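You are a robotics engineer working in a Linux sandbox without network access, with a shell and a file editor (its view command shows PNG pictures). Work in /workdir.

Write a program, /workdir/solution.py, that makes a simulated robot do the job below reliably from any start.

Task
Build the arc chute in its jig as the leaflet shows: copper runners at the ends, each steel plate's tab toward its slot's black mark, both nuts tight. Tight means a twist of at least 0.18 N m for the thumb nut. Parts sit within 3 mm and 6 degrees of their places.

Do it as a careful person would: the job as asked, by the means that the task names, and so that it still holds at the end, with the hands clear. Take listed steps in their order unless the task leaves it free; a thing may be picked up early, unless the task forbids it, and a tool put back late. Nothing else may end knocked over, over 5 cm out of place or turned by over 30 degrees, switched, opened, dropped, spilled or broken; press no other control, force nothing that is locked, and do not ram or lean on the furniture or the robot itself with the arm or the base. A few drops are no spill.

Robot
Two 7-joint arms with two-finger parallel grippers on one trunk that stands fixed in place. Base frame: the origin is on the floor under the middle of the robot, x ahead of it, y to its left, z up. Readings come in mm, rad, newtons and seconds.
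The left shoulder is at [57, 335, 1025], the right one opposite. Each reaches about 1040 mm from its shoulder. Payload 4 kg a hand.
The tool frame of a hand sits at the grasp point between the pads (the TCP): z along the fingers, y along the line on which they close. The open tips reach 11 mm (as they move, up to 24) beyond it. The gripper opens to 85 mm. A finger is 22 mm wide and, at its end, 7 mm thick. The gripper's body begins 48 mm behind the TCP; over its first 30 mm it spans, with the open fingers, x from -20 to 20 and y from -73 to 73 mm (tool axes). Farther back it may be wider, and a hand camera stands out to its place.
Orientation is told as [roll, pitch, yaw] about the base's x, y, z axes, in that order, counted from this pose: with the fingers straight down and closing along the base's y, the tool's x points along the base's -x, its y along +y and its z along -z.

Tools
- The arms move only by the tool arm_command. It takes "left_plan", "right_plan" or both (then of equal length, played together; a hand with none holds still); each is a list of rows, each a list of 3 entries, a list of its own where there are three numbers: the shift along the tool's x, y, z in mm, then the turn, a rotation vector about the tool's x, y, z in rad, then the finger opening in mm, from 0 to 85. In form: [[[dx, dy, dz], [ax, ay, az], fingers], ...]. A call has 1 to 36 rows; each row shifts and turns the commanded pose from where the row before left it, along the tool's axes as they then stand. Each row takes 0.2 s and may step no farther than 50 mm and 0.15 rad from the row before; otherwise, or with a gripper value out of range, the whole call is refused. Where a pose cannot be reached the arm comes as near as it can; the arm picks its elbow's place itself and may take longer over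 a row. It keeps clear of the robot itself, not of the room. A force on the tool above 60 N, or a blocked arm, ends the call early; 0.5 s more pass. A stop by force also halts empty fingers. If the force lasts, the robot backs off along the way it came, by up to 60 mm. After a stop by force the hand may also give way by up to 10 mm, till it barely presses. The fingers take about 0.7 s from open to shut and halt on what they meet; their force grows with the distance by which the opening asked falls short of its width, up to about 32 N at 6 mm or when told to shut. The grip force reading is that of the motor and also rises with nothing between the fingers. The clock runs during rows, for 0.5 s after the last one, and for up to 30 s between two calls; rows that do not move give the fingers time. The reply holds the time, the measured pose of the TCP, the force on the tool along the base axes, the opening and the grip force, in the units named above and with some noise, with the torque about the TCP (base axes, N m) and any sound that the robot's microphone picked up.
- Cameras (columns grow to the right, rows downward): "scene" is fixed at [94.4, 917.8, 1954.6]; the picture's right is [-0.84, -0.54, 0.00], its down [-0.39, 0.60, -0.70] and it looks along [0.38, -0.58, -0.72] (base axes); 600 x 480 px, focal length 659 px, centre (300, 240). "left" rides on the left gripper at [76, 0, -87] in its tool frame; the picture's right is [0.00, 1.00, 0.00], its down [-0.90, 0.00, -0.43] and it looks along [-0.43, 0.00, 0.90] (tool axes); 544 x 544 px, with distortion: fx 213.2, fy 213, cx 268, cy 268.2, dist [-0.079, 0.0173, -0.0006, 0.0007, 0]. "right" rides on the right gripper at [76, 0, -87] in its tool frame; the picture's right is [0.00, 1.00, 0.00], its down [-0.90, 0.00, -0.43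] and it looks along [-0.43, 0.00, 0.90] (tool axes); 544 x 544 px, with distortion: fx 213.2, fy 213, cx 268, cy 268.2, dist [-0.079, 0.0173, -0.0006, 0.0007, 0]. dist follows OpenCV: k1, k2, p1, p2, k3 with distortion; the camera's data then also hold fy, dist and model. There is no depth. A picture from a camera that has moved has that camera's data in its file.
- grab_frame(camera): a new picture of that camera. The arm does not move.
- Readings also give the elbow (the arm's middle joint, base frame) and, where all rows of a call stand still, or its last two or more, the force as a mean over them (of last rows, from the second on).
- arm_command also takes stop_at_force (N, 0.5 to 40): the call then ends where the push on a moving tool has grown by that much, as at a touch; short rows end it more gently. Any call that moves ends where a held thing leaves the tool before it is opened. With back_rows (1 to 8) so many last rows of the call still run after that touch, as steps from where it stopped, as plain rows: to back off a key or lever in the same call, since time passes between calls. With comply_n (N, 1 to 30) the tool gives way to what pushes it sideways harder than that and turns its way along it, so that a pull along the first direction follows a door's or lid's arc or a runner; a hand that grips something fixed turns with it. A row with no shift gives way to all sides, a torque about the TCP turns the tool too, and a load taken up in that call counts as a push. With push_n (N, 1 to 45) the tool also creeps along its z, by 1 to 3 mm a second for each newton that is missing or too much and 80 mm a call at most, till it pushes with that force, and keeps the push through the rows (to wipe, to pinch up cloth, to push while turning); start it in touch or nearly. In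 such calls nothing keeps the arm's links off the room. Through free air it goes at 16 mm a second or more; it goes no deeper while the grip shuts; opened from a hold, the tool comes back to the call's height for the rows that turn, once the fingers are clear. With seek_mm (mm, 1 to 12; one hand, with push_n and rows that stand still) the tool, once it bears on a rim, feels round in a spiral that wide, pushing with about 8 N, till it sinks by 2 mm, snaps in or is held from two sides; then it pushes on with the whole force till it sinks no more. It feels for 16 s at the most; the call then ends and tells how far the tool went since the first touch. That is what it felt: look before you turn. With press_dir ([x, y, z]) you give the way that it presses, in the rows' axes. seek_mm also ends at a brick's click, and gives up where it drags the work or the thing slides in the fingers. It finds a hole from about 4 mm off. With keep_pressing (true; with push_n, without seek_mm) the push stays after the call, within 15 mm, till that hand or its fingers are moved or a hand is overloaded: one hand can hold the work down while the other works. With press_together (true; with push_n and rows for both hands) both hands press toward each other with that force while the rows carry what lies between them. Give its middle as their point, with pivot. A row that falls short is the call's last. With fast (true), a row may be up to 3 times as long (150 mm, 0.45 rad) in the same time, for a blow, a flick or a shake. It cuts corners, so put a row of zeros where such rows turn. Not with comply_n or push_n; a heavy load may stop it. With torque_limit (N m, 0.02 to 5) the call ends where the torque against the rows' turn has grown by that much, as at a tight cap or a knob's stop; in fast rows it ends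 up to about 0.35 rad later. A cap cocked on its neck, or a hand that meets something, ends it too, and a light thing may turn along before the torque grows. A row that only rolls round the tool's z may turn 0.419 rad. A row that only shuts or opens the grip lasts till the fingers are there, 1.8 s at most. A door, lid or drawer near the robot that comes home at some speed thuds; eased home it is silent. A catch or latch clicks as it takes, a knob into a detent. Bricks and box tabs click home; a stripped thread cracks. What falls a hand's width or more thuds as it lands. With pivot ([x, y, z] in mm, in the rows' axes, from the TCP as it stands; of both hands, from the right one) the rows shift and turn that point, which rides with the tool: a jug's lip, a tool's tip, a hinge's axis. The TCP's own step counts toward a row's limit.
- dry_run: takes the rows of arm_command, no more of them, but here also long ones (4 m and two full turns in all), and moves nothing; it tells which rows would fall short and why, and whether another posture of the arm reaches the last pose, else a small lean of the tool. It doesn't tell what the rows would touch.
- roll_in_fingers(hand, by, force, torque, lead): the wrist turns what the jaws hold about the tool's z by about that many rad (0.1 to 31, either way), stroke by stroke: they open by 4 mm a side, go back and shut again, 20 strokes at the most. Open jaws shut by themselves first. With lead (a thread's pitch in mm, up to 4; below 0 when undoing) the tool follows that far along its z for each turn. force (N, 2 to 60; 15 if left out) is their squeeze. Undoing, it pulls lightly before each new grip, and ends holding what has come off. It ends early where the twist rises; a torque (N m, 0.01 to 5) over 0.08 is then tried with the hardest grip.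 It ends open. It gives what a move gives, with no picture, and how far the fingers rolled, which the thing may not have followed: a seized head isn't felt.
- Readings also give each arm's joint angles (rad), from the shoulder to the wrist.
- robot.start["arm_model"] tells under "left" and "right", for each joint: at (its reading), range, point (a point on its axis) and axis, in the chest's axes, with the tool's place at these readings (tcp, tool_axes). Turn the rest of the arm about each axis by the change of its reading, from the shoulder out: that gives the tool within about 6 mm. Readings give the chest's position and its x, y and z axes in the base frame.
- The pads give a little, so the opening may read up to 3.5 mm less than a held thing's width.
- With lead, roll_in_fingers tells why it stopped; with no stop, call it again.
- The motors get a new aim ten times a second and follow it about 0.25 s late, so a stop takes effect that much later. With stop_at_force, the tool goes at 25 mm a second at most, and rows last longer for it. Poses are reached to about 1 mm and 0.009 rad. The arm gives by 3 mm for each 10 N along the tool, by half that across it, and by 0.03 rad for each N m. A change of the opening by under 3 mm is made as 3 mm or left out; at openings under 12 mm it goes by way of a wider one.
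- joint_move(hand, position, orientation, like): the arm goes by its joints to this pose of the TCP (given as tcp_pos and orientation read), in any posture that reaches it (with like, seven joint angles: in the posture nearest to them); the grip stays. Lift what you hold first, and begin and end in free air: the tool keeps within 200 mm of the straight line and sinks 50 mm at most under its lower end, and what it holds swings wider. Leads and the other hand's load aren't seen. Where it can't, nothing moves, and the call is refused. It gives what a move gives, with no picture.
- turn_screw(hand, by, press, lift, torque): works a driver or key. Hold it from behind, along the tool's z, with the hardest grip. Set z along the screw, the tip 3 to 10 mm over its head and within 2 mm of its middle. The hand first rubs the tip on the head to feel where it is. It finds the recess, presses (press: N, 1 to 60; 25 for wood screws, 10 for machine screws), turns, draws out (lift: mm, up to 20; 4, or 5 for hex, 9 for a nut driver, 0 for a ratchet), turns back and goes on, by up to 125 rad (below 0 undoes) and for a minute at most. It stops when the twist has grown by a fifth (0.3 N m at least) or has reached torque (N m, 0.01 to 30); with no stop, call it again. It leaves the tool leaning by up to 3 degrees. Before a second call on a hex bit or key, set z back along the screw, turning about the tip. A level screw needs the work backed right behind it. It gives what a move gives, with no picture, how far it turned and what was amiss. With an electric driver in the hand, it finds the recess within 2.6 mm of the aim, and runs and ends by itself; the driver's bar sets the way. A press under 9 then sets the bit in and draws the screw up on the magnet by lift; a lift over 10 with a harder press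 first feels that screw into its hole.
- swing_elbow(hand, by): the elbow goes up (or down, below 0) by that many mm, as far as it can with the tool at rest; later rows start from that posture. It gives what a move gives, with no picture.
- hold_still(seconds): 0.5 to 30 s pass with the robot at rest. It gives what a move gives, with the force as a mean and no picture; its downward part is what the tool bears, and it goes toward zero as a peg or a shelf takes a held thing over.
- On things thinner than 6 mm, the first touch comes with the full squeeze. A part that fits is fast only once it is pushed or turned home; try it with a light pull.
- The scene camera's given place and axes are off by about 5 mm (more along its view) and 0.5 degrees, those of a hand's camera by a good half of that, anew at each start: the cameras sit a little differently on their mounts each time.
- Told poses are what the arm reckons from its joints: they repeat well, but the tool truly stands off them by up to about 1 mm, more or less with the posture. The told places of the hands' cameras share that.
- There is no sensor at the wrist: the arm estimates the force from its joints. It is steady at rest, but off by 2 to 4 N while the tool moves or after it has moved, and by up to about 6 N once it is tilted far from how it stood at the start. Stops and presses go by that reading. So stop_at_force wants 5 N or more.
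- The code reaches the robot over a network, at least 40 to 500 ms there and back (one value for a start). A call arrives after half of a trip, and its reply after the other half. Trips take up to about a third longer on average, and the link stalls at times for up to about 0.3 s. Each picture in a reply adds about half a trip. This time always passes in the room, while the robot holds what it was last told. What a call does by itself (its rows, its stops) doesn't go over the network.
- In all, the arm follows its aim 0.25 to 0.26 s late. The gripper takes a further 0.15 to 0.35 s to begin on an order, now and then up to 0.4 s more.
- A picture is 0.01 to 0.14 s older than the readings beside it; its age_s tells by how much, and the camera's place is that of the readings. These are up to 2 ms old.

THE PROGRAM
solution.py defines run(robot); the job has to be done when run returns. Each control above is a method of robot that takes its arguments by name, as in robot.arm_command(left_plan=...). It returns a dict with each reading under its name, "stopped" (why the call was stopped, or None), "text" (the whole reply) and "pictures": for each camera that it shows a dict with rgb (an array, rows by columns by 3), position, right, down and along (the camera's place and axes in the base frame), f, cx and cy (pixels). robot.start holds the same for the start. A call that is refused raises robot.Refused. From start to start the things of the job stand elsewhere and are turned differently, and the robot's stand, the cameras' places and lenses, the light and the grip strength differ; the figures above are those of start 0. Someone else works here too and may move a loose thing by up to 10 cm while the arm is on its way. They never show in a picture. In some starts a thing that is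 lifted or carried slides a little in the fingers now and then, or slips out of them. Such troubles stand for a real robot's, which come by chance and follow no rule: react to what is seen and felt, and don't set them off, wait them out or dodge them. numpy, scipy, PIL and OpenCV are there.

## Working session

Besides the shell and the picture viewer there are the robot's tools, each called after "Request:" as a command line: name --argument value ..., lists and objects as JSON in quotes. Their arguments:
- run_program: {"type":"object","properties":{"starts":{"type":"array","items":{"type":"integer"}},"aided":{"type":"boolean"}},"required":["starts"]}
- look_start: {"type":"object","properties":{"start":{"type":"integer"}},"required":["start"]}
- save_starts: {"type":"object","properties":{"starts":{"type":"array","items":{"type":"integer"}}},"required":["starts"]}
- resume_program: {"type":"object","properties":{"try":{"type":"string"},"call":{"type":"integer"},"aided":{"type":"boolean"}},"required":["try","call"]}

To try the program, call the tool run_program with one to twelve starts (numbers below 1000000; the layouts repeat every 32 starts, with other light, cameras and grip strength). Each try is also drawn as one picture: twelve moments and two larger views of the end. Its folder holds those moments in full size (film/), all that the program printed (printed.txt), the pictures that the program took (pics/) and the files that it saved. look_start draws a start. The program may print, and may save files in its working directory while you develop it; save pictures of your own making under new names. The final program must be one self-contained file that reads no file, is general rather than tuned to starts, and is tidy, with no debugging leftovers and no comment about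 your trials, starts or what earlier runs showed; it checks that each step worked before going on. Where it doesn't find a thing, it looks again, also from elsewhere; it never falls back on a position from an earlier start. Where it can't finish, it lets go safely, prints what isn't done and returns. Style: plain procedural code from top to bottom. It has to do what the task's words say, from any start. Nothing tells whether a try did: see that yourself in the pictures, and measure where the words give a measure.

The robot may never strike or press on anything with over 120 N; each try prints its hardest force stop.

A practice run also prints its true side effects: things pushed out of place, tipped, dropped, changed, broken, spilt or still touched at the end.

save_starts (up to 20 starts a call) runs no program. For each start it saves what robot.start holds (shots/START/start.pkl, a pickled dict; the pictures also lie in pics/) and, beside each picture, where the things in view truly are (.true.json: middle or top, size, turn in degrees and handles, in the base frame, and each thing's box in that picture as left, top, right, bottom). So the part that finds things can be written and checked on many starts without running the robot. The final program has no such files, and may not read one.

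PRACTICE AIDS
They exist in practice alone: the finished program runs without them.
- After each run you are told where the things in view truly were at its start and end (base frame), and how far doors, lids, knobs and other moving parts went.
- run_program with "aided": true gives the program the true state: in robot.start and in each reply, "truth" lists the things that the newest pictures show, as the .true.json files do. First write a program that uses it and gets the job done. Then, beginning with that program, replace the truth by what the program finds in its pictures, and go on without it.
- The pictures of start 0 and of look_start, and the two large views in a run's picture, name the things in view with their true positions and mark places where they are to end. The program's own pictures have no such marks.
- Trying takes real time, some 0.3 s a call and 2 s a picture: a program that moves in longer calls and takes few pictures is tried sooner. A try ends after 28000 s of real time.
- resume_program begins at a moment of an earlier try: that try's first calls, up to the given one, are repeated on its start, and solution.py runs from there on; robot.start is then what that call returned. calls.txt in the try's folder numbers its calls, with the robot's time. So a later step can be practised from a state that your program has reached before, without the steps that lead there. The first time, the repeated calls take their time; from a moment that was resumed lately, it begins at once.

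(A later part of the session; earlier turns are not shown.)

```bash
cd /workdir; cat > g.py <<'E'
import pickle, numpy as np
def ray(p,u,v):
    d=p['along']+p['right']*(u-p['cx'])/p['f']+p['down']*(v-p['cy'])/p['f']
    return p['position'],d/np.linalg.norm(d)
def onz(p,u,v,z):
    o,d=ray(p,u,v); return o+d*(z-o[2])/d[2]
def tri(rs):
    A=np.zeros((3,3));b=np.zeros(3)
    for o,d in rs:
        M=np.eye(3)-np.outer(d,d);A+=M;b+=M@o
    return np.linalg.solve(A,b)
S=lambda s:pickle.load(open(f'shots/{s}/start.pkl','rb'))['pictures']['scene']
p0=S(0);p2=S(2);p3=S(3)
print(onz(p0,159,308,740),onz(p0,285,218,740))
print(tri([ray(p0,98,195),ray(p2,406/1.5,43/1.5),ray(p3,610/1.5,174/1.5)]))
print(tri([ray(p0,240,113),ray(p2,675/1.5,191/1.5),ray(p3,843/1.5,386/1.5)]))
print('stud',tri([ray(p0,90+675/4,100+578/4),ray(p2,453/1.5,330/1.5),ray(p3,440/1.5,295/1.5)]))
print(onz(p0,470,156,740),onz(p0,278,90,740),onz(p2,35/1.5,355/1.5,740))
E
python3 g.py
```

```text
[887.56693762 292.39797572 740.        ] [ 807.83193635 -117.66385293  740.        ]
[1054.69870644  263.76756105  946.68049028]
[1049.60707642 -201.10825776  916.42752395]
stud [730.78121065  87.26777445 856.71398165]
[ 497.42182709 -627.43111511  740.        ] [1162.70485647 -608.96964936  740.        ] [474.87638113 638.90988105 740.        ]
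```

```bash
cd /workdir; cat > lib0.py <<'E'
import numpy as np, pickle, json
from scipy.spatial.transform import Rotation as Rot
R0=np.diag([-1.,1,-1])
def rot(o): return Rot.from_euler('xyz',o).as_matrix()@R0
ST={}
N=[0]
def upd(r):
    for k,v in r.items():
        if k!='pictures': ST[k]=v
    return r
def pose(h): return np.array(ST[h+'_tcp_pos'],float),rot(ST[h+'_orientation'])
def rows(p,R,p1,R1,w,step=40,ang=0.14):
    rv=Rot.from_matrix(R.T@R1).as_rotvec()
    n=int(max(1,np.ceil(np.linalg.norm(p1-p)/step),np.ceil(np.linalg.norm(rv)/ang)))
    out=[]
    for i in range(n):
        Ri=R@Rot.from_rotvec(rv*i/n).as_matrix()
        out.append([(Ri.T@(p1-p)/n).tolist(),(rv/n).tolist(),w])
    return out
def go(robot,h,p1,o=(0,0,0),w=85,**k):
    p,R=pose(h)
    pl=rows(p,R,np.array(p1,float),rot(o),w,k.pop('step',40))
    while pl:
        r=upd(robot.arm_command(**{h+'_plan':pl[:36]},**k)); pl=pl[36:]
    print('go',h,p1,o,'->',r[h+'_tcp_pos'],r[h+'_orientation'],r[h+'_ft_force'],r[h+'_width'],r['stopped'],list(r.get('pictures',{})),r['clock'])
    return r
def snap(robot,c,name):
    r=robot.grab_frame(camera=c)
    pickle.dump({**ST,**r},open(f'{name}.pkl','wb'))
    return r
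E
cat lib0.py > solution.py; cat >> solution.py <<'E'
def run(robot):
    upd(robot.start)
    r=go(robot,'left',[620,280,1050]); print(r['text'])
    r=snap(robot,'left','a0'); print(r['text']); print(r.keys())
    go(robot,'right',[620,-280,1050]); snap(robot,'right','a1')
    go(robot,'right',[500,-500,1100])
    go(robot,'left',[750,0,1050]); snap(robot,'left','a2')
    go(robot,'left',[790,0,900]); snap(robot,'left','a3')
    go(robot,'left',[750,0,900]); snap(robot,'left','a4')
    go(robot,'left',[750,0,1000],(0,-0.6,0)); snap(robot,'left','a5')
    go(robot,'left',[750,280,1000],(0,0,0)); 
    go(robot,'left',[790,280,880],(0,0,0)); snap(robot,'left','a6')
    go(robot,'left',[750,280,880],(0,0,1.57)); snap(robot,'left','a7')
    go(robot,'left',[750,280,950],(0,0,-1.57)); snap(robot,'left','a8')
    go(robot,'left',[750,0,950],(0,0,-1.57)); snap(robot,'left','a9')
    snap(robot,'scene','a10')
E
```

```text
(no output)
```

Request:
run_program --starts '[0]' --aided true

```text
start 0: the program ran to its end; ended at 26 s after 23 calls; force stops 0; side effects: none; picture: runs/003_start0/film.png
truly, at the start (base frame, mm): arc runner middle [750.0, 345.0, 784.0], turned -90.0 degrees; splitter plate middle [750.0, 323.0, 784.0], turned -90.0 degrees; splitter plate middle [750.0, 301.0, 784.0], turned -90.0 degrees; splitter plate middle [750.0, 281.0, 784.0], turned -90.0 degrees; splitter plate middle [750.0, 259.0, 784.0], turned -90.0 degrees; splitter plate middle [750.0, 237.0, 784.0], turned -90.0 degrees; splitter plate middle [750.0, 215.0, 784.0], turned -90.0 degrees; splitter plate middle [750.0, -213.0, 784.0], turned -90.0 degrees; splitter plate middle [750.0, -235.0, 784.0], turned -90.0 degrees; splitter plate middle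 [750.0, -257.0, 784.0], turned -90.0 degrees; splitter plate middle [750.0, -281.0, 784.0], turned -90.0 degrees; splitter plate middle [750.0, -301.0, 784.0], turned -90.0 degrees; splitter plate middle [750.0, -325.0, 784.0], turned -90.0 degrees; arc runner middle [750.0, -345.0, 784.0], turned -90.0 degrees; chute hood middle [603.0, 284.0, 759.0], turned 106.0 degrees; flame filter middle [842.0, -453.0, 744.0], turned -131.0 degrees
truly, at the end (base frame, mm): arc runner middle [750.0, 345.0, 784.0], turned -90.0 degrees; splitter plate middle [750.0, 323.0, 784.0], turned -90.0 degrees; splitter plate middle [750.0, 301.0, 784.0], turned -90.0 degrees; splitter plate middle [750.0, 281.0, 784.0], turned -90.0 degrees; splitter plate middle [750.0, 259.0, 784.0], turned -90.0 degrees; splitter plate middle [750.0, 237.0, 784.0], turned -90.0 degrees; splitter plate middle [750.0, 215.0, 784.0], turned -90.0 degrees; splitter plate middle [750.0, -213.0, 784.0], turned -90.0 degrees; splitter plate middle [750.0, -235.0, 784.0], turned -90.0 degrees; splitter plate middle [750.0, -257.0, 784.0], turned -90.0 degrees; splitter plate middle [750.0, -281.0, 784.0], turned -90.0 degrees; splitter plate middle [750.0, -301.0, 784.0], turned -90.0 degrees; splitter plate middle [750.0, -325.0, 784.0], turned -90.0 degrees; arc runner middle [750.0, -345.0, 784.0], turned -90.0 degrees; chute hood middle [603.0, 284.0, 759.0], turned 106.0 degrees; flame filter middle [842.0, -453.0, 744.0], turned -131.0 degrees
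go left [620, 280, 1050] (0, 0, 0) -> [619.6, 282.7, 1049.8] [0.0, 0.0, 0.0] [0.3, 0.9, 0.3] 85.3 None [] 3.5
clock: 3.5
left_tcp_pos: [619.6, 282.7, 1049.8]
left_orientation: [0.0, 0.0, 0.0]
left_ft_force: [0.3, 0.9, 0.3]
left_wrist_torque: [-0.12, 0.39, -0.08]
left_width: 85.3
left_finger_force: 0.1
left_joint angles: [0.293, 0.644, 0.463, 0.976, -0.271, 1.574, -3.058]
left_elbow: [306.0, 262.0, 1360.0]
right_tcp_pos: [318.0, -564.6, 1099.0]
right_orientation: [0.0, 0.0, 0.0]
right_ft_force: [0.5, -0.3, -0.2]
right_wrist_torque: [0.12, 0.01, -0.03]
right_width: 85.3
right_finger_force: 0.0
right_joint angles: [-0.637, 0.084, 0.117, 1.6, -0.01, 1.459, -2.388]
right_elbow: [85.8, -356.0, 1444.1]
left joints allow a turn about the tool's z of: [6.283, 0.0]
chest position: [0.0, 0.0, 1024.9]
chest axes: [[1.0, 0.0, 0.0], [0.0, 1.0, 0.0], [0.0, 0.0, 1.0]]
taken
dict_keys(['stopped', 'text', 'taken', 'truth', 'pictures'])
go right [620, -280, 1050] (0, 0, 0) -> [620.8, -279.2, 1049.9] [-0.003, 0.002, 0.0] [0.2, -0.9, 0.9] 85.3 None [] 6.4
go right [500, -500, 1100] (0, 0, 0) -> [499.9, -500.0, 1098.8] [0.0, 0.0, 0.0] [0.7, 1.6, 0.7] 85.3 None [] 9.2
go left [750, 0, 1050] (0, 0, 0) -> [669.7, 171.0, 1048.8] [0.0, -0.002, 0.0] [-0.6, 1.2, 1.6] 85.3 None [] 12.8
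go left [790, 0, 900] (0, 0, 0) -> [671.2, 168.5, 1045.4] [0.0, 0.0, 0.0] [-1.5, 0.2, 1.2] 85.3 None [] 13.6
go left [750, 0, 900] (0, 0, 0) -> [673.2, 162.2, 1039.5] [-0.002, -0.014, -0.007] [-0.2, -0.1, 0.2] 85.3 None [] 14.5
go left [750, 0, 1000] (0, -0.6, 0) -> [728.7, 42.7, 1009.9] [0.004, -0.438, -0.005] [0.8, 1.3, 1.1] 85.3 None [] 15.9
go left [750, 280, 1000] (0, 0, 0) -> [746.3, 241.5, 1000.6] [-0.002, -0.077, -0.005] [0.4, 0.3, 1.1] 85.3 None [] 18.6
go left [790, 280, 880] (0, 0, 0) -> [761.8, 257.4, 950.3] [0.002, -0.054, -0.007] [0.4, 0.0, 0.0] 85.3 None [] 20.6
go left [750, 280, 880] (0, 0, 1.57) -> [760.9, 258.3, 948.4] [-0.007, -0.057, 0.019] [0.5, 0.3, 0.7] 85.3 None [] 21.5
go left [750, 280, 950] (0, 0, -1.57) -> [750.3, 280.1, 949.4] [0.002, 0.007, -1.571] [-1.2, -0.5, 0.6] 85.3 None [] 24.5
go left [750, 0, 950] (0, 0, -1.57) -> [748.8, 210.2, 949.6] [0.008, 0.006, -1.564] [0.8, -0.1, -0.1] 85.3 None [] 26.1
```

```bash
cd /workdir; ls runs/003_start0 runs/003_start0/*; cat runs/003_start0/calls.txt | cut -c1-300; python3 -c "
import pickle
for i in range(11):
    d=pickle.load(open(f'runs/003_start0/a{i}.pkl','rb'))
    print(i,d['left_tcp_pos'],d['left_joint angles'],d['right_joint angles'],d['left_elbow'])
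print(d.keys())
"
```

```text
runs/003_start0/a0.pkl
runs/003_start0/a1.pkl
runs/003_start0/a10.pkl
runs/003_start0/a2.pkl
runs/003_start0/a3.pkl
runs/003_start0/a4.pkl
runs/003_start0/a5.pkl
runs/003_start0/a6.pkl
runs/003_start0/a7.pkl
runs/003_start0/a8.pkl
runs/003_start0/a9.pkl
runs/003_start0/calls.txt
runs/003_start0/film.png
runs/003_start0/printed.txt
runs/003_start0/solution.py

runs/003_start0:
a0.pkl
a1.pkl
a10.pkl
a2.pkl
a3.pkl
a4.pkl
a5.pkl
a6.pkl
a7.pkl
a8.pkl
a9.pkl
calls.txt
film
film.png
pics
printed.txt
solution.py

runs/003_start0/film:
00_0s.png
01_6s.png
02_6s.png
03_13s.png
04_13s.png
05_19s.png
06_19s.png
07_25s.png
08_25s.png
09_26s.png
10_26s.png
11_26s.png

runs/003_start0/pics:
000_left.json
000_left.png
000_right.json
000_right.png
000_scene.json
000_scene.png
002_left.json
002_left.png
005_right.json
005_right.png
009_left.json
009_left.png
011_left.json
011_left.png
013_left.json
013_left.png
015_left.json
015_left.png
019_left.json
019_left.png
021_left.json
021_left.png
024_left.json
024_left.png
026_left.json
026_left.png
027_scene.json
027_scene.png
1 3.5 s arm_command
2 3.6 s grab_frame
3 6.4 s arm_command
4 6.4 s grab_frame
5 9.2 s arm_command
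6 12.8 s arm_command
7 12.8 s grab_frame
8 13.6 s arm_command
9 13.7 s grab_frame
10 14.5 s arm_command
11 14.6 s grab_frame
12 15.9 s arm_command
13 16.0 s grab_frame
14 18.6 s arm_command
15 20.6 s arm_command
16 20.7 s grab_frame
17 21.5 s arm_command
18 21.5 s grab_frame
19 24.5 s arm_command
20 24.6 s grab_frame
21 26.1 s arm_command
22 26.1 s grab_frame
23 26.2 s grab_frame
0 [619.6, 282.7, 1049.8] [0.293, 0.644, 0.463, 0.976, -0.271, 1.574, -3.058] [-0.637, 0.084, 0.117, 1.6, -0.01, 1.459, -2.388] [306.0, 262.0, 1360.0]
1 [619.4, 282.3, 1049.8] [0.293, 0.642, 0.463, 0.976, -0.271, 1.574, -3.058] [0.298, 0.651, 0.464, 0.962, -0.271, 1.583, -3.065] [305.0, 262.0, 1360.2]
2 [669.7, 171.0, 1048.8] [0.532, 1.077, 1.689, 0.534, -1.398, 2.049, -3.067] [-0.035, 0.403, 0.545, 1.223, -0.204, 1.567, -2.597] [388.0, 151.1, 1218.9]
3 [671.2, 168.5, 1045.4] [0.531, 1.082, 1.684, 0.527, -1.4, 2.044, -3.075] [-0.035, 0.403, 0.545, 1.223, -0.204, 1.567, -2.597] [389.2, 150.9, 1217.0]
4 [673.2, 162.2, 1039.5] [0.555, 1.11, 1.775, 0.564, -1.48, 2.051, -3.054] [-0.037, 0.403, 0.545, 1.223, -0.204, 1.567, -2.597] [390.0, 141.0, 1206.0]
5 [728.7, 42.7, 1009.9] [0.927, 1.211, 1.841, 0.922, -1.459, 1.557, -3.067] [-0.037, 0.405, 0.545, 1.223, -0.206, 1.567, -2.595] [308.9, 21.1, 1167.0]
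6 [761.8, 257.4, 950.3] [0.267, 1.223, 1.585, 0.319, -1.475, 1.852, -3.063] [-0.037, 0.403, 0.545, 1.223, -0.206, 1.567, -2.595] [447.0, 236.9, 1162.0]
7 [760.9, 258.3, 948.4] [0.286, 1.223, 1.588, 0.372, -1.468, 1.841, -3.058] [-0.037, 0.403, 0.545, 1.223, -0.206, 1.567, -2.595] [445.3, 229.0, 1162.0]
8 [750.3, 280.1, 949.4] [0.213, 1.227, 1.602, 0.269, -1.499, 1.908, -1.497] [-0.037, 0.403, 0.545, 1.223, -0.206, 1.567, -2.595] [452.1, 257.2, 1160.1]
9 [748.8, 210.2, 949.6] [0.209, 1.229, 1.599, 0.04, -1.578, 1.906, -1.742] [-0.037, 0.403, 0.545, 1.223, -0.206, 1.567, -2.597] [452.0, 259.0, 1160.2]
10 [748.8, 210.2, 949.6] [0.209, 1.229, 1.599, 0.04, -1.578, 1.906, -1.742] [-0.037, 0.403, 0.545, 1.223, -0.206, 1.567, -2.597] [452.0, 259.0, 1160.2]
dict_keys(['stopped', 'text', 'clock', 'left_tcp_pos', 'left_orientation', 'left_ft_force', 'left_wrist_torque', 'left_width', 'left_finger_force', 'left_joint angles', 'left_elbow', 'right_tcp_pos', 'right_orientation', 'right_ft_force', 'right_wrist_torque', 'right_width', 'right_finger_force', 'right_joint angles', 'right_elbow', 'chest position', 'chest axes', 'truth', 'arm_model', "left joints allow a turn about the tool's z of", "right joints allow a turn about the tool's z of", 'left hand out of reach, approached as far as the arm can', 'taken', 'pictures'])
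```

View /workdir/runs/003_start0/film.png

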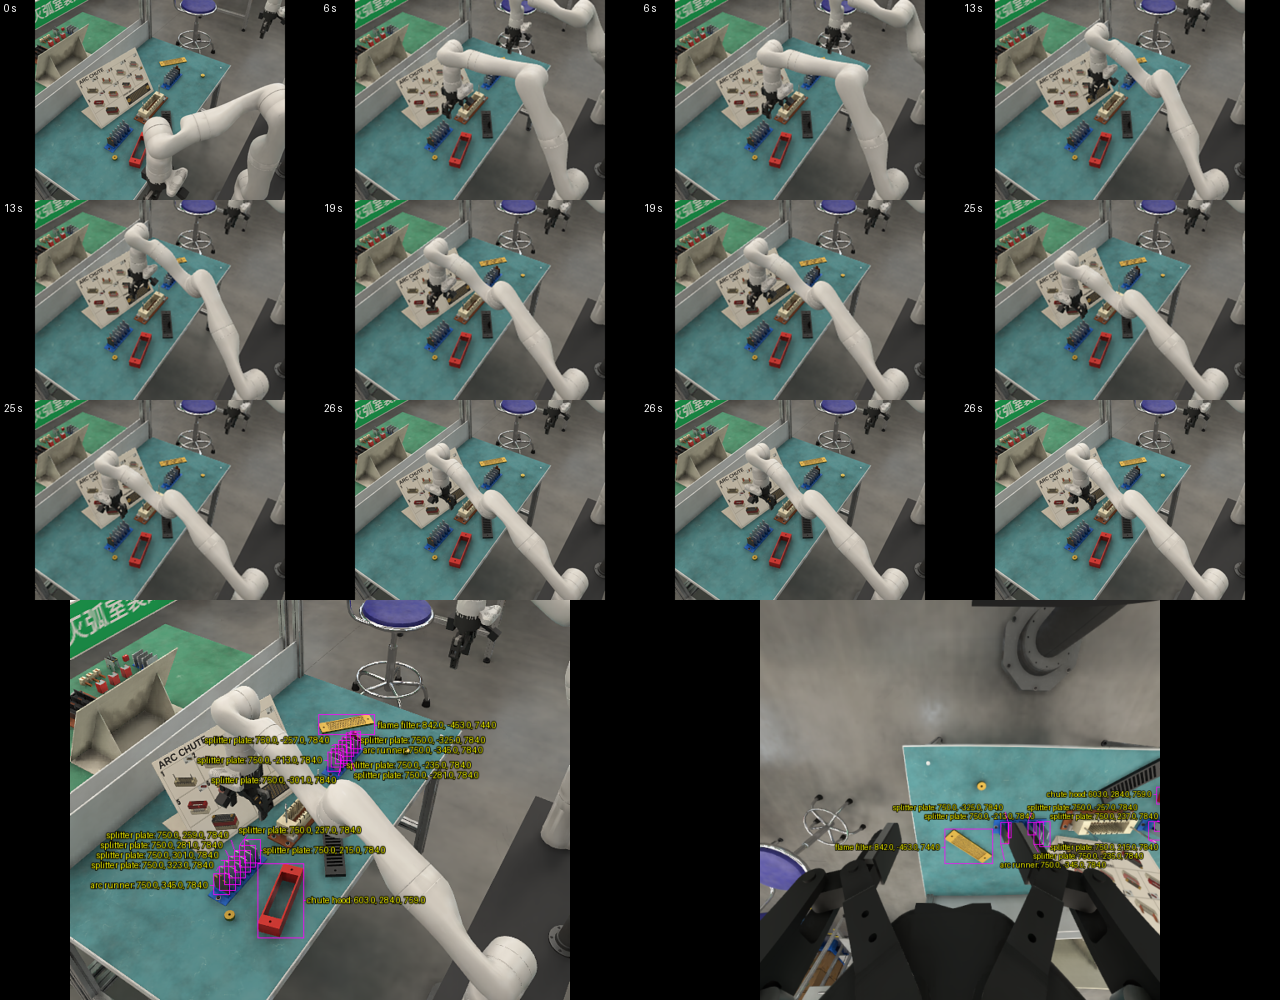

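```bash
cd /workdir; cat > sheet.py <<'E'
import sys,pickle
from PIL import Image
def sheet(files,out,cols=2,scale=1.6,crop=None):
    ims=[]
    for f in files:
        im=Image.open(f).convert('RGB')
        if crop: im=im.crop(crop)
        ims.append(im.resize((int(im.width*scale),int(im.height*scale)),Image.LANCZOS))
    w=max(i.width for i in ims);h=max(i.height for i in ims)
    W=Image.new('RGB',(w*cols,h*((len(ims)+cols-1)//cols)))
    for k,i in enumerate(ims): W.paste(i,((k%cols)*w,(k//cols)*h))
    W.save(out)
if __name__=='__main__':
    a=sys.argv
    crop=None if a[4]=='-' else tuple(map(int,a[4].split(',')))
    sheet(a[5:],a[1],int(a[2]),float(a[3]),crop)
E
P=runs/003_start0/pics; python3 sheet.py v/a.png 2 1.5 0,100,544,544 $P/002_left.png $P/015_left.png $P/019_left.png $P/026_left.png
```

```text
(no output)
```

View /workdir/v/a.png

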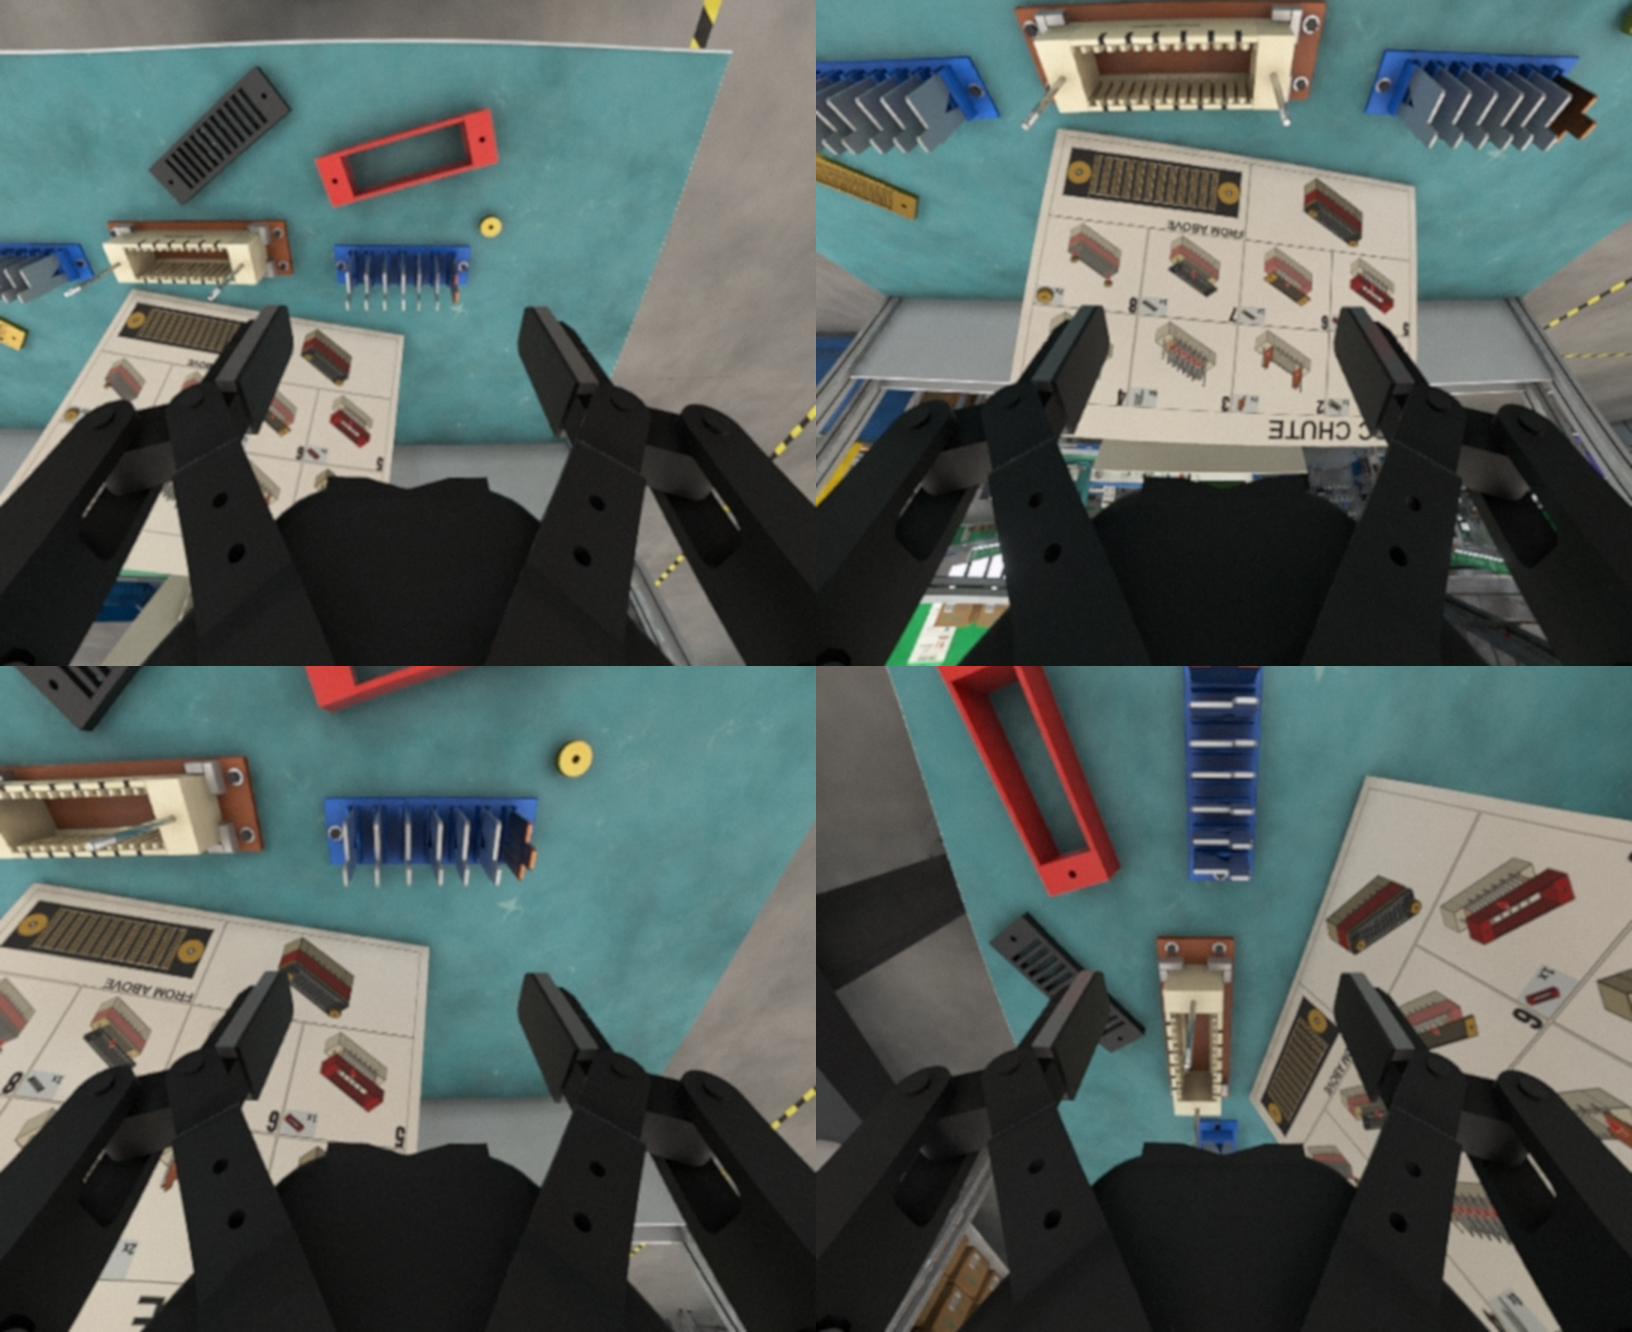

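```bash
cd /workdir; cat > kin.py <<'E'
import numpy as np, pickle
from scipy.spatial.transform import Rotation as Rot
R0=np.diag([-1.,1,-1])
def rv(v): return Rot.from_rotvec(v).as_matrix()
def tool(yaw,tilt,az=0):
    # yaw of the hand, then lean the fingers forward (toward azimuth az) by tilt; degrees
    ax=np.array([np.sin(np.radians(az)),-np.cos(np.radians(az)),0])
    return rv(ax*np.radians(tilt))@rv([0,0,np.radians(yaw)])@R0
def eul(R): return Rot.from_matrix(R@R0).as_euler('xyz')
def fk(m,q,chest=np.array([0,0,1024.8])):
    R=np.eye(3);t=np.zeros(3);P=[];A=[]
    for i in range(7):
        a=np.array(m['axis'][i]);a=a/np.linalg.norm(a);p=np.array(m['point'][i])
        P.append(R@p+t+chest);A.append(R@a)
        Ri=rv(a*(q[i]-m['at'][i]))
        t=t+R@(p-Ri@p);R=R@Ri
    return R@np.array(m['tcp'])+t+chest,R@np.array(m['tool_axes']).T,np.array(P),np.array(A)
def ik(m,p,R,q0,it=100):
    q=np.array(q0,float);lo,hi=np.array(m['range']).T
    for _ in range(it):
        pp,RR,P,A=fk(m,q)
        e=np.r_[(p-pp)/300,Rot.from_matrix(R@RR.T).as_rotvec()]
        if np.linalg.norm(e)<1e-4: return q,True
        J=np.vstack([np.cross(A,pp-P).T/300,A.T])
        dq=J.T@np.linalg.solve(J@J.T+1e-4*np.eye(6),e)
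        dq*=min(1,0.3/np.abs(dq).max())
        q=np.clip(q+dq,lo,hi)
    return q,False
M=pickle.load(open('/workdir/shots/0/start.pkl','rb'))['arm_model']
if __name__=='__main__':
    np.set_printoptions(precision=2,suppress=True,linewidth=150)
    print(fk(M['left'],[0.293, 0.644, 0.463, 0.976, -0.271, 1.574, -3.058])[:2])
    print(fk(M['right'],[0.298, 0.651, 0.464, 0.962, -0.271, 1.583, -3.065])[:2])
    for h,s in(('left',1),('right',-1)):
      for p,y,t in [((750,280,840),180,20),((750,0,870),180,20),((750,0,870),180,30),((750,0,870),0,20),((750,-60,870),180,30),((764,280,840),180,0),((750,280,840),0,20),((620,280,840),90,0)]:
        for j3 in(-.6,0,.6):
          for j7 in ((0,) if y else (-2.9,2.9)):
            q,ok=ik(M[h],np.array(p)*[1,s,1],tool(y,t),[0.2,0.9,j3,0.9,0,1.2,j7])
            print(h,p,y,t,ok,q,fk(M[h],q)[2][3])
E
python3 kin.py
```

```text
(array([ 619.46,  282.91, 1049.34]), array([[-1., -0., -0.],
       [-0.,  1.,  0.],
       [ 0.,  0., -1.]]))
(array([ 620.87, -279.4 , 1049.82]), array([[-1.,  0., -0.],
       [ 0.,  1., -0.],
       [ 0., -0., -1.]]))
left (750, 280, 840) 180 20 True [-0.    0.87 -0.17  1.26  0.25  0.68 -0.25] [ 382.11  335.69 1295.49]
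left (750, 280, 840) 180 20 True [ 0.11  0.86  0.05  1.27 -0.02  0.66 -0.07] [ 378.66  300.66 1298.04]
left (750, 280, 840) 180 20 True [ 0.22  0.87  0.27  1.28 -0.28  0.68  0.11] [ 376.2   264.7  1294.65]
left (750, 0, 870) 180 20 True [ 0.48  1.05 -0.09  0.75  0.29  1.05 -0.63] [ 386.33  165.03 1233.  ]
left (750, 0, 870) 180 20 True [ 0.56  1.05  0.15  0.76  0.04  1.03 -0.52] [ 372.35  140.48 1233.55]
left (750, 0, 870) 180 20 True [ 0.65  1.06  0.42  0.77 -0.23  1.04 -0.41] [ 358.22  112.83 1227.22]
left (750, 0, 870) 180 30 True [ 0.57  0.95  0.05  1.05  0.35  0.72 -0.77] [ 351.28  149.22 1268.8 ]
left (750, 0, 870) 180 30 True [ 0.66  0.96  0.25  1.05  0.1   0.7  -0.62] [ 335.96  123.48 1266.17]
left (750, 0, 870) 180 30 True [ 0.75  0.98  0.47  1.06 -0.17  0.7  -0.46] [ 320.53   95.47 1257.59]
left (750, 0, 870) 0 20 False [ 0.87  1.38  1.68  0.79 -1.48  1.44 -3.05] [ 336.4    21.57 1100.28]
left (750, 0, 870) 0 20 True [ 0.46  1.06 -0.15  0.75  0.35  1.05  2.49] [ 389.87  170.67 1231.82]
left (750, 0, 870) 0 20 False [ 0.87  1.38  1.68  0.78 -1.49  1.44 -3.05] [ 336.53   21.52 1099.58]
left (750, 0, 870) 0 20 True [0.54 1.05 0.1  0.76 0.09 1.03 2.6 ] [ 375.21  145.53 1233.78]
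left (750, 0, 870) 0 20 False [ 0.87  1.38  1.69  0.78 -1.49  1.44 -3.05] [ 336.68   21.47 1098.8 ]
left (750, 0, 870) 0 20 True [ 0.63  1.06  0.36  0.76 -0.17  1.04  2.71] [ 361.03  118.45 1228.99]
left (750, -60, 870) 180 30 True [ 0.64  1.04  0.05  0.85  0.35  0.85 -0.81] [ 353.93  115.94 1236.55]
left (750, -60, 870) 180 30 True [ 0.72  1.05  0.26  0.85  0.11  0.83 -0.69] [ 338.08   93.44 1234.01]
left (750, -60, 870) 180 30 True [ 0.8   1.07  0.49  0.86 -0.17  0.83 -0.56] [ 321.87   68.62 1225.25]
left (764, 280, 840) 180 0 True [ 0.02  1.21 -0.23  0.45  0.22  1.49 -0.13] [ 453.78  325.77 1173.06]
left (764, 280, 840) 180 0 True [ 0.08  1.2   0.05  0.46 -0.05  1.49 -0.06] [ 451.66  304.52 1176.48]
left (764, 280, 840) 180 0 True [ 0.13  1.2   0.32  0.46 -0.3   1.5   0.01] [ 450.55  283.59 1174.39]
left (750, 280, 840) 0 20 True [ 0.21  0.87  0.24  1.27 -0.25  0.68 -3.05] [ 376.48  269.4  1295.42]
left (750, 280, 840) 0 20 True [-0.03  0.88 -0.22  1.26  0.31  0.68  2.85] [ 383.18  344.39 1293.9 ]
left (750, 280, 840) 0 20 True [ 0.21  0.87  0.24  1.27 -0.25  0.68 -3.05] [ 376.48  269.4  1295.42]
left (750, 280, 840) 0 20 True [0.09 0.86 0.   1.27 0.04 0.66 3.03] [ 379.33  308.06 1297.94]
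left (750, 280, 840) 0 20 True [ 0.25  0.88  0.33  1.28 -0.35  0.69 -2.99] [ 375.77  255.55 1292.78]
left (750, 280, 840) 0 20 True [0.1  0.86 0.03 1.27 0.01 0.66 3.05] [ 378.92  303.45 1298.01]
left (620, 280, 840) 90 0 True [-0.22  0.88 -0.61  1.34  0.52  1.08  1.11] [ 372.7   408.02 1295.39]
left (620, 280, 840) 90 0 True [-0.08  0.82 -0.32  1.35  0.27  1.02  1.29] [ 364.49  361.45 1313.53]
left (620, 280, 840) 90 0 True [ 0.05  0.79 -0.08  1.36  0.06  0.99  1.44] [ 359.43  321.75 1320.33]
right (750, 280, 840) 180 20 True [-0.    0.87 -0.17  1.26  0.25  0.68 -0.25] [ 382.1  -335.75 1295.45]
right (750, 280, 840) 180 20 True [ 0.11  0.86  0.05  1.27 -0.02  0.66 -0.07] [ 378.64 -300.71 1298.01]
right (750, 280, 840) 180 20 True [ 0.22  0.87  0.27  1.28 -0.28  0.68  0.11] [ 376.18 -264.75 1294.63]
right (750, 0, 870) 180 20 True [ 0.48  1.05 -0.09  0.75  0.29  1.05 -0.63] [ 386.34 -165.07 1232.95]
right (750, 0, 870) 180 20 True [ 0.56  1.05  0.15  0.76  0.04  1.03 -0.52] [ 372.36 -140.53 1233.5 ]
right (750, 0, 870) 180 20 True [ 0.65  1.06  0.42  0.77 -0.23  1.04 -0.41] [ 358.23 -112.88 1227.18]
right (750, 0, 870) 180 30 True [ 0.57  0.95  0.05  1.05  0.35  0.72 -0.77] [ 351.29 -149.28 1268.76]
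right (750, 0, 870) 180 30 True [ 0.66  0.96  0.25  1.05  0.1   0.7  -0.62] [ 335.98 -123.54 1266.14]
right (750, 0, 870) 180 30 True [ 0.75  0.98  0.47  1.06 -0.17  0.7  -0.46] [ 320.54  -95.53 1257.57]
right (750, 0, 870) 0 20 False [ 0.87  1.38  1.68  0.79 -1.48  1.44 -3.05] [ 336.4   -21.62 1100.27]
right (750, 0, 870) 0 20 True [ 0.46  1.06 -0.15  0.75  0.35  1.05  2.49] [ 389.87 -170.7  1231.77]
right (750, 0, 870) 0 20 False [ 0.87  1.38  1.68  0.79 -1.49  1.44 -3.05] [ 336.53  -21.57 1099.58]
right (750, 0, 870) 0 20 True [0.54 1.05 0.1  0.76 0.09 1.03 2.6 ] [ 375.22 -145.58 1233.73]
right (750, 0, 870) 0 20 False [ 0.87  1.38  1.69  0.79 -1.49  1.44 -3.05] [ 336.69  -21.51 1098.79]
right (750, 0, 870) 0 20 True [ 0.63  1.06  0.36  0.76 -0.17  1.04  2.71] [ 361.04 -118.5  1228.95]
right (750, -60, 870) 180 30 True [ 0.64  1.04  0.05  0.85  0.35  0.85 -0.81] [ 353.95 -115.99 1236.51]
right (750, -60, 870) 180 30 True [ 0.72  1.05  0.26  0.85  0.11  0.83 -0.69] [ 338.1   -93.49 1233.98]
right (750, -60, 870) 180 30 True [ 0.8   1.07  0.49  0.86 -0.17  0.83 -0.56] [ 321.89  -68.68 1225.23]
right (764, 280, 840) 180 0 True [ 0.02  1.21 -0.23  0.45  0.22  1.49 -0.13] [ 453.77 -325.79 1172.97]
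right (764, 280, 840) 180 0 True [ 0.08  1.2   0.05  0.45 -0.05  1.49 -0.06] [ 451.66 -304.55 1176.4 ]
right (764, 280, 840) 180 0 True [ 0.13  1.2   0.32  0.46 -0.3   1.5   0.01] [ 450.55 -283.64 1174.32]
right (750, 280, 840) 0 20 True [ 0.21  0.87  0.24  1.27 -0.25  0.68 -3.05] [ 376.46 -269.44 1295.39]
right (750, 280, 840) 0 20 True [-0.03  0.88 -0.22  1.26  0.31  0.68  2.85] [ 383.16 -344.44 1293.86]
right (750, 280, 840) 0 20 True [ 0.21  0.87  0.24  1.27 -0.25  0.68 -3.05] [ 376.46 -269.44 1295.39]
right (750, 280, 840) 0 20 True [0.09 0.86 0.   1.27 0.04 0.66 3.03] [ 379.31 -308.11 1297.91]
right (750, 280, 840) 0 20 True [ 0.25  0.88  0.33  1.28 -0.35  0.69 -2.99] [ 375.75 -255.61 1292.76]
right (750, 280, 840) 0 20 True [0.1  0.86 0.03 1.27 0.01 0.66 3.05] [ 378.9  -303.49 1297.98]
right (620, 280, 840) 90 0 True [ 0.17  0.79  0.16  1.36 -0.14  1.   -1.56] [ 355.93 -283.41 1320.25]
right (620, 280, 840) 90 0 True [ 0.3   0.81  0.39  1.37 -0.33  1.03 -1.42] [ 353.99 -245.12 1313.6 ]
right (620, 280, 840) 90 0 True [ 0.44  0.86  0.67  1.38 -0.56  1.1  -1.25] [ 353.79 -199.08 1296.11]
```

```bash
cd /workdir; cat > cam.py <<'E'
import pickle, numpy as np, cv2, json
from PIL import Image
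def load(png):
    p=json.load(open(png[:-4]+'.json'))
    for k in('position','right','down','along'): p[k]=np.array(p[k],float)
    p['rgb']=np.array(Image.open(png).convert('RGB'))
    return p
def KD(p): return np.array([[p['f'],0,p['cx']],[0,p.get('fy',p['f']),p['cy']],[0,0,1.]]),np.array(p.get('dist',np.zeros(5)),float)
def ray(p,u,v):
    K,D=KD(p)
    x,y=cv2.undistortPointsIter(np.array([[[u,v]]],float),K,D,None,None,(3,50,1e-9)).ravel()
    d=p['along']+p['right']*x+p['down']*y
    return p['position'],d/np.linalg.norm(d)
def proj(p,P):
    P=np.asarray(P,float);d=P-p['position']
    z=d@p['along'];x=d@p['right']/z;y=d@p['down']/z
    k1,k2,p1,p2,k3=p.get('dist',np.zeros(5));r=x*x+y*y
    g=1+k1*r+k2*r*r+k3*r**3
    return np.stack([p['cx']+p['f']*(x*g+2*p1*x*y+p2*(r+2*x*x)),p['cy']+p.get('fy',p['f'])*(y*g+p1*(r+2*y*y)+2*p2*x*y)],-1)
def onz(p,u,v,z):
    o,d=ray(p,u,v); return o+d*(z-o[2])/d[2]
def tri(rs):
    A=np.zeros((3,3));b=np.zeros(3)
    for o,d in rs:
        M=np.eye(3)-np.outer(d,d);A+=M;b+=M@o
    return np.linalg.solve(A,b)
E
python3 -c "
from cam import *
P='runs/003_start0/pics/'
a=load(P+'015_left.png');b=load(P+'002_left.png');s=load(P+'000_scene.png')
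print(onz(a,163,187,740),onz(a,399,224,740),onz(b,88,294,740),onz(b,269,324,740))
print(tri([ray(a,401,397),ray(s,98,195)]))
print(tri([ray(a,140,183),ray(b,44,296)]),tri([ray(a,314,181),ray(b,141,299)]))
"
```

```text
[ 796.39673683 -129.14650847  740.        ] [874.36148952 292.10331451 740.        ] [ 798.73203221 -135.82364402  740.        ] [877.96315761 284.84307217 740.        ]
[1027.45894639  267.19558509 1007.54265053]
[721.01245211 -81.21031326 867.6364835 ] [722.90554469  85.38336385 867.36281669]
```

```bash
cd /workdir; cat >> lib0.py <<'E'
def rv(v): return Rot.from_rotvec(v).as_matrix()
def tool(yaw,tilt,az=0):
    ax=np.array([np.sin(np.radians(az)),-np.cos(np.radians(az)),0])
    return rv(ax*np.radians(tilt))@rv([0,0,np.radians(yaw)])@R0
def eul(R): return Rot.from_matrix(R@R0).as_euler('xyz').tolist()
def G(robot,h,p,yaw,tilt,az=0,w=85,name=None,**k):
    r=go(robot,h,p,eul(tool(yaw,tilt,az)),w,**k)
    print('   ',r[h+'_joint angles'])
    if name: snap(robot,h,name)
    return r
E
cat lib0.py > solution.py; cat >> solution.py <<'E'
def run(robot):
    upd(robot.start)
    h='right'
    r=upd(robot.joint_move(hand=h,position=[620,-280,1000],orientation=eul(tool(180,10)),like=[0.1,0.8,0,1.2,0,0.8,0])); print(r['text'])
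    G(robot,h,[700,-280,950],180,20,name='b0')
    G(robot,h,[700,-280,860],180,20,name='b1')
    G(robot,h,[700,-200,860],180,20,name='b2')
    G(robot,h,[700,-200,930],180,20)
    G(robot,h,[700,0,930],180,25,name='b3')
    G(robot,h,[690,0,900],180,25,name='b4')
    G(robot,h,[690,0,840],180,25,w=30,name='b5')
    G(robot,h,[660,0,820],180,40,w=30,name='b6')
    G(robot,h,[690,0,930],180,30)
    n=np.array([-0.75,0.14,0.64]);u=np.array([0.63,-0.117,0.766]);e=np.array([0.183,0.983,0]);o=np.array([797,-132,740.])
    for i,(a,b) in enumerate([(60,170),(160,170),(160,90),(60,90)]):
        G(robot,h,o+e*a+u*b+n*40,180,50,az=-10,name=f'l{i}')
    G(robot,h,[700,-200,1000],180,20)
    G(robot,h,[600,-450,1000],180,20)
    h='left'
    r=upd(robot.joint_move(hand=h,position=[620,280,1000],orientation=eul(tool(180,10)),like=[0.1,0.8,0,1.2,0,0.8,0]))
    for i,(a,b) in enumerate([(360,170),(260,170),(260,90),(360,90)]):
        G(robot,h,o+e*a+u*b+n*40,180,50,az=-10,name=f'm{i}')
    G(robot,h,[700,280,950],180,20)
    G(robot,h,[560,280,850],180,0,name='c0')
    G(robot,h,[560,280,950],180,0)
    G(robot,h,[700,170,900],90,30,az=90,name='c1')
    G(robot,h,[720,130,900],-90+180,10,az=0,name='c2')
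E
```

```text
(no output)
```

Request:
run_program --starts '[0]' --aided true

```text
start 0: the program ran to its end; ended at 55 s after 44 calls; force stops 0; side effects: none; picture: runs/004_start0/film.png
truly, at the start (base frame, mm): arc runner middle [750.0, 345.0, 784.0], turned -90.0 degrees; splitter plate middle [750.0, 323.0, 784.0], turned -90.0 degrees; splitter plate middle [750.0, 301.0, 784.0], turned -90.0 degrees; splitter plate middle [750.0, 281.0, 784.0], turned -90.0 degrees; splitter plate middle [750.0, 259.0, 784.0], turned -90.0 degrees; splitter plate middle [750.0, 237.0, 784.0], turned -90.0 degrees; splitter plate middle [750.0, 215.0, 784.0], turned -90.0 degrees; splitter plate middle [750.0, -213.0, 784.0], turned -90.0 degrees; splitter plate middle [750.0, -235.0, 784.0], turned -90.0 degrees; splitter plate middle [750.0, -257.0, 784.0], turned -90.0 degrees; splitter plate middle [750.0, -281.0, 784.0], turned -90.0 degrees; splitter plate middle [750.0, -301.0, 784.0], turned -90.0 degrees; splitter plate middle [750.0, -325.0, 784.0], turned -90.0 degrees; arc runner middle [750.0, -345.0, 784.0], turned -90.0 degrees; chute hood middle [603.0, 284.0, 759.0], turned 106.0 degrees; flame filter middle [842.0, -453.0, 744.0], turned -131.0 degrees
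truly, at the end (base frame, mm): arc runner middle [750.0, 345.0, 784.0], turned -90.0 degrees; splitter plate middle [750.0, 323.0, 784.0], turned -90.0 degrees; splitter plate middle [750.0, 301.0, 784.0], turned -90.0 degrees; splitter plate middle [750.0, 281.0, 784.0], turned -90.0 degrees; splitter plate middle [750.0, 259.0, 784.0], turned -90.0 degrees; splitter plate middle [750.0, 237.0, 784.0], turned -90.0 degrees; splitter plate middle [750.0, 215.0, 784.0], turned -90.0 degrees; splitter plate middle [750.0, -213.0, 784.0], turned -90.0 degrees; splitter plate middle [750.0, -235.0, 784.0], turned -90.0 degrees; splitter plate middle [750.0, -257.0, 784.0], turned -90.0 degrees; splitter plate middle [750.0, -281.0, 784.0], turned -90.0 degrees; splitter plate middle [750.0, -301.0, 784.0], turned -90.0 degrees; splitter plate middle [750.0, -325.0, 784.0], turned -90.0 degrees; arc runner middle [750.0, -345.0, 784.0], turned -90.0 degrees; chute hood middle [603.0, 284.0, 759.0], turned 106.0 degrees; flame filter middle [842.0, -453.0, 744.0], turned -131.0 degrees
[0.199, 0.852, -3.056] [-1.7, 1.8, 0.6] 85.3 None [] 25.4
    [0.773, 1.126, 0.6, 1.18, 0.279, 0.278, -0.922]
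go right [700, -200, 1000] [0.0, 0.34906585039886595, 3.141592653589793] -> [701.4, -203.1, 999.6] [-0.002, 0.346, -3.138] [-2.1, -0.6, -0.7] 85.3 None [] 27.6
    [0.234, 0.623, 0.01, 1.19, 0.08, 0.991, -0.255]
go right [600, -450, 1000] [0.0, 0.34906585039886595, 3.141592653589793] -> [600.8, -449.1, 1001.0] [-0.001, 0.351, -3.138] [0.3, 0.4, -0.6] 85.3 None [] 29.6
    [-0.316, 0.394, -0.061, 1.576, -0.094, 0.836, 0.319]
go left [939.98 207.59 895.82] [0.20406524376939106, 0.8547494954458625, -3.048395309133231] -> [940.3, 207.7, 898.0] [0.201, 0.857, -3.047] [-1.0, 1.3, 1.3] 85.3 None [] 39.1
    [0.112, 1.061, -0.031, 0.949, -0.056, 0.258, -0.07]
go left [921.68 109.29 895.82] [0.20406524376939106, 0.8547494954458625, -3.048395309133231] -> [921.9, 109.8, 895.3] [0.203, 0.858, -3.054] [0.2, -0.2, -0.7] 85.3 None [] 41.1
    [0.333, 1.066, 0.148, 0.951, -0.08, 0.258, -0.246]
go left [871.28 118.65 834.54] [0.20406524376939106, 0.8547494954458625, -3.048395309133231] -> [871.8, 117.5, 834.6] [0.2, 0.855, -3.046] [0.4, 0.4, 0.4] 85.3 None [] 42.9
    [0.367, 1.044, 0.161, 1.236, -0.094, 0.003, -0.258]
go left [889.58 216.95 834.54] [0.20406524376939106, 0.8547494954458625, -3.048395309133231] -> [889.5, 217.2, 834.2] [0.211, 0.852, -3.045] [0.0, 0.2, 0.6] 85.3 None [] 44.4
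    [0.07, 1.042, -0.091, 1.239, 0.045, -0.007, -0.122]
go left [700, 280, 950] [0.0, 0.34906585039886595, 3.141592653589793] -> [700.3, 281.0, 950.3] [0.005, 0.351, 3.137] [-0.5, 0.2, 0.1] 85.3 None [] 46.4
    [0.068, 0.628, -0.03, 1.349, 0.056, 0.815, -0.113]
go left [560, 280, 850] [0.0, 0.0, 3.141592653589793] -> [559.1, 279.0, 850.0] [-0.007, -0.001, -3.141] [-0.4, -0.2, -0.5] 85.3 None [] 48.1
    [0.08, 0.663, -0.037, 1.588, 0.038, 0.895, -0.134]
go left [560, 280, 950] [0.0, 0.0, 3.141592653589793] -> [560.4, 280.6, 949.4] [-0.002, -0.005, -3.142] [0.3, -0.2, -0.1] 85.3 None [] 50.1
    [0.072, 0.543, -0.042, 1.442, 0.026, 1.162, -0.117]
go left [700, 170, 900] [1.1102230246251565e-16, -0.5235987755982989, 1.5707963267948966] -> [700.1, 170.0, 901.0] [-0.004, -0.516, 1.573] [-1.8, 0.5, 1.7] 85.3 None [] 53.0
    [0.44, 1.239, -0.098, 0.309, 0.565, 1.815, 1.166]
go left [720, 130, 900] [-0.17453292519943286, 0.0, 1.5707963267948961] -> [720.7, 130.5, 899.5] [-0.174, -0.005, 1.571] [-0.7, 0.7, 0.4] 85.3 None [] 54.6
    [0.197, 0.944, -0.323, 0.887, 0.353, 1.192, 1.093]
```

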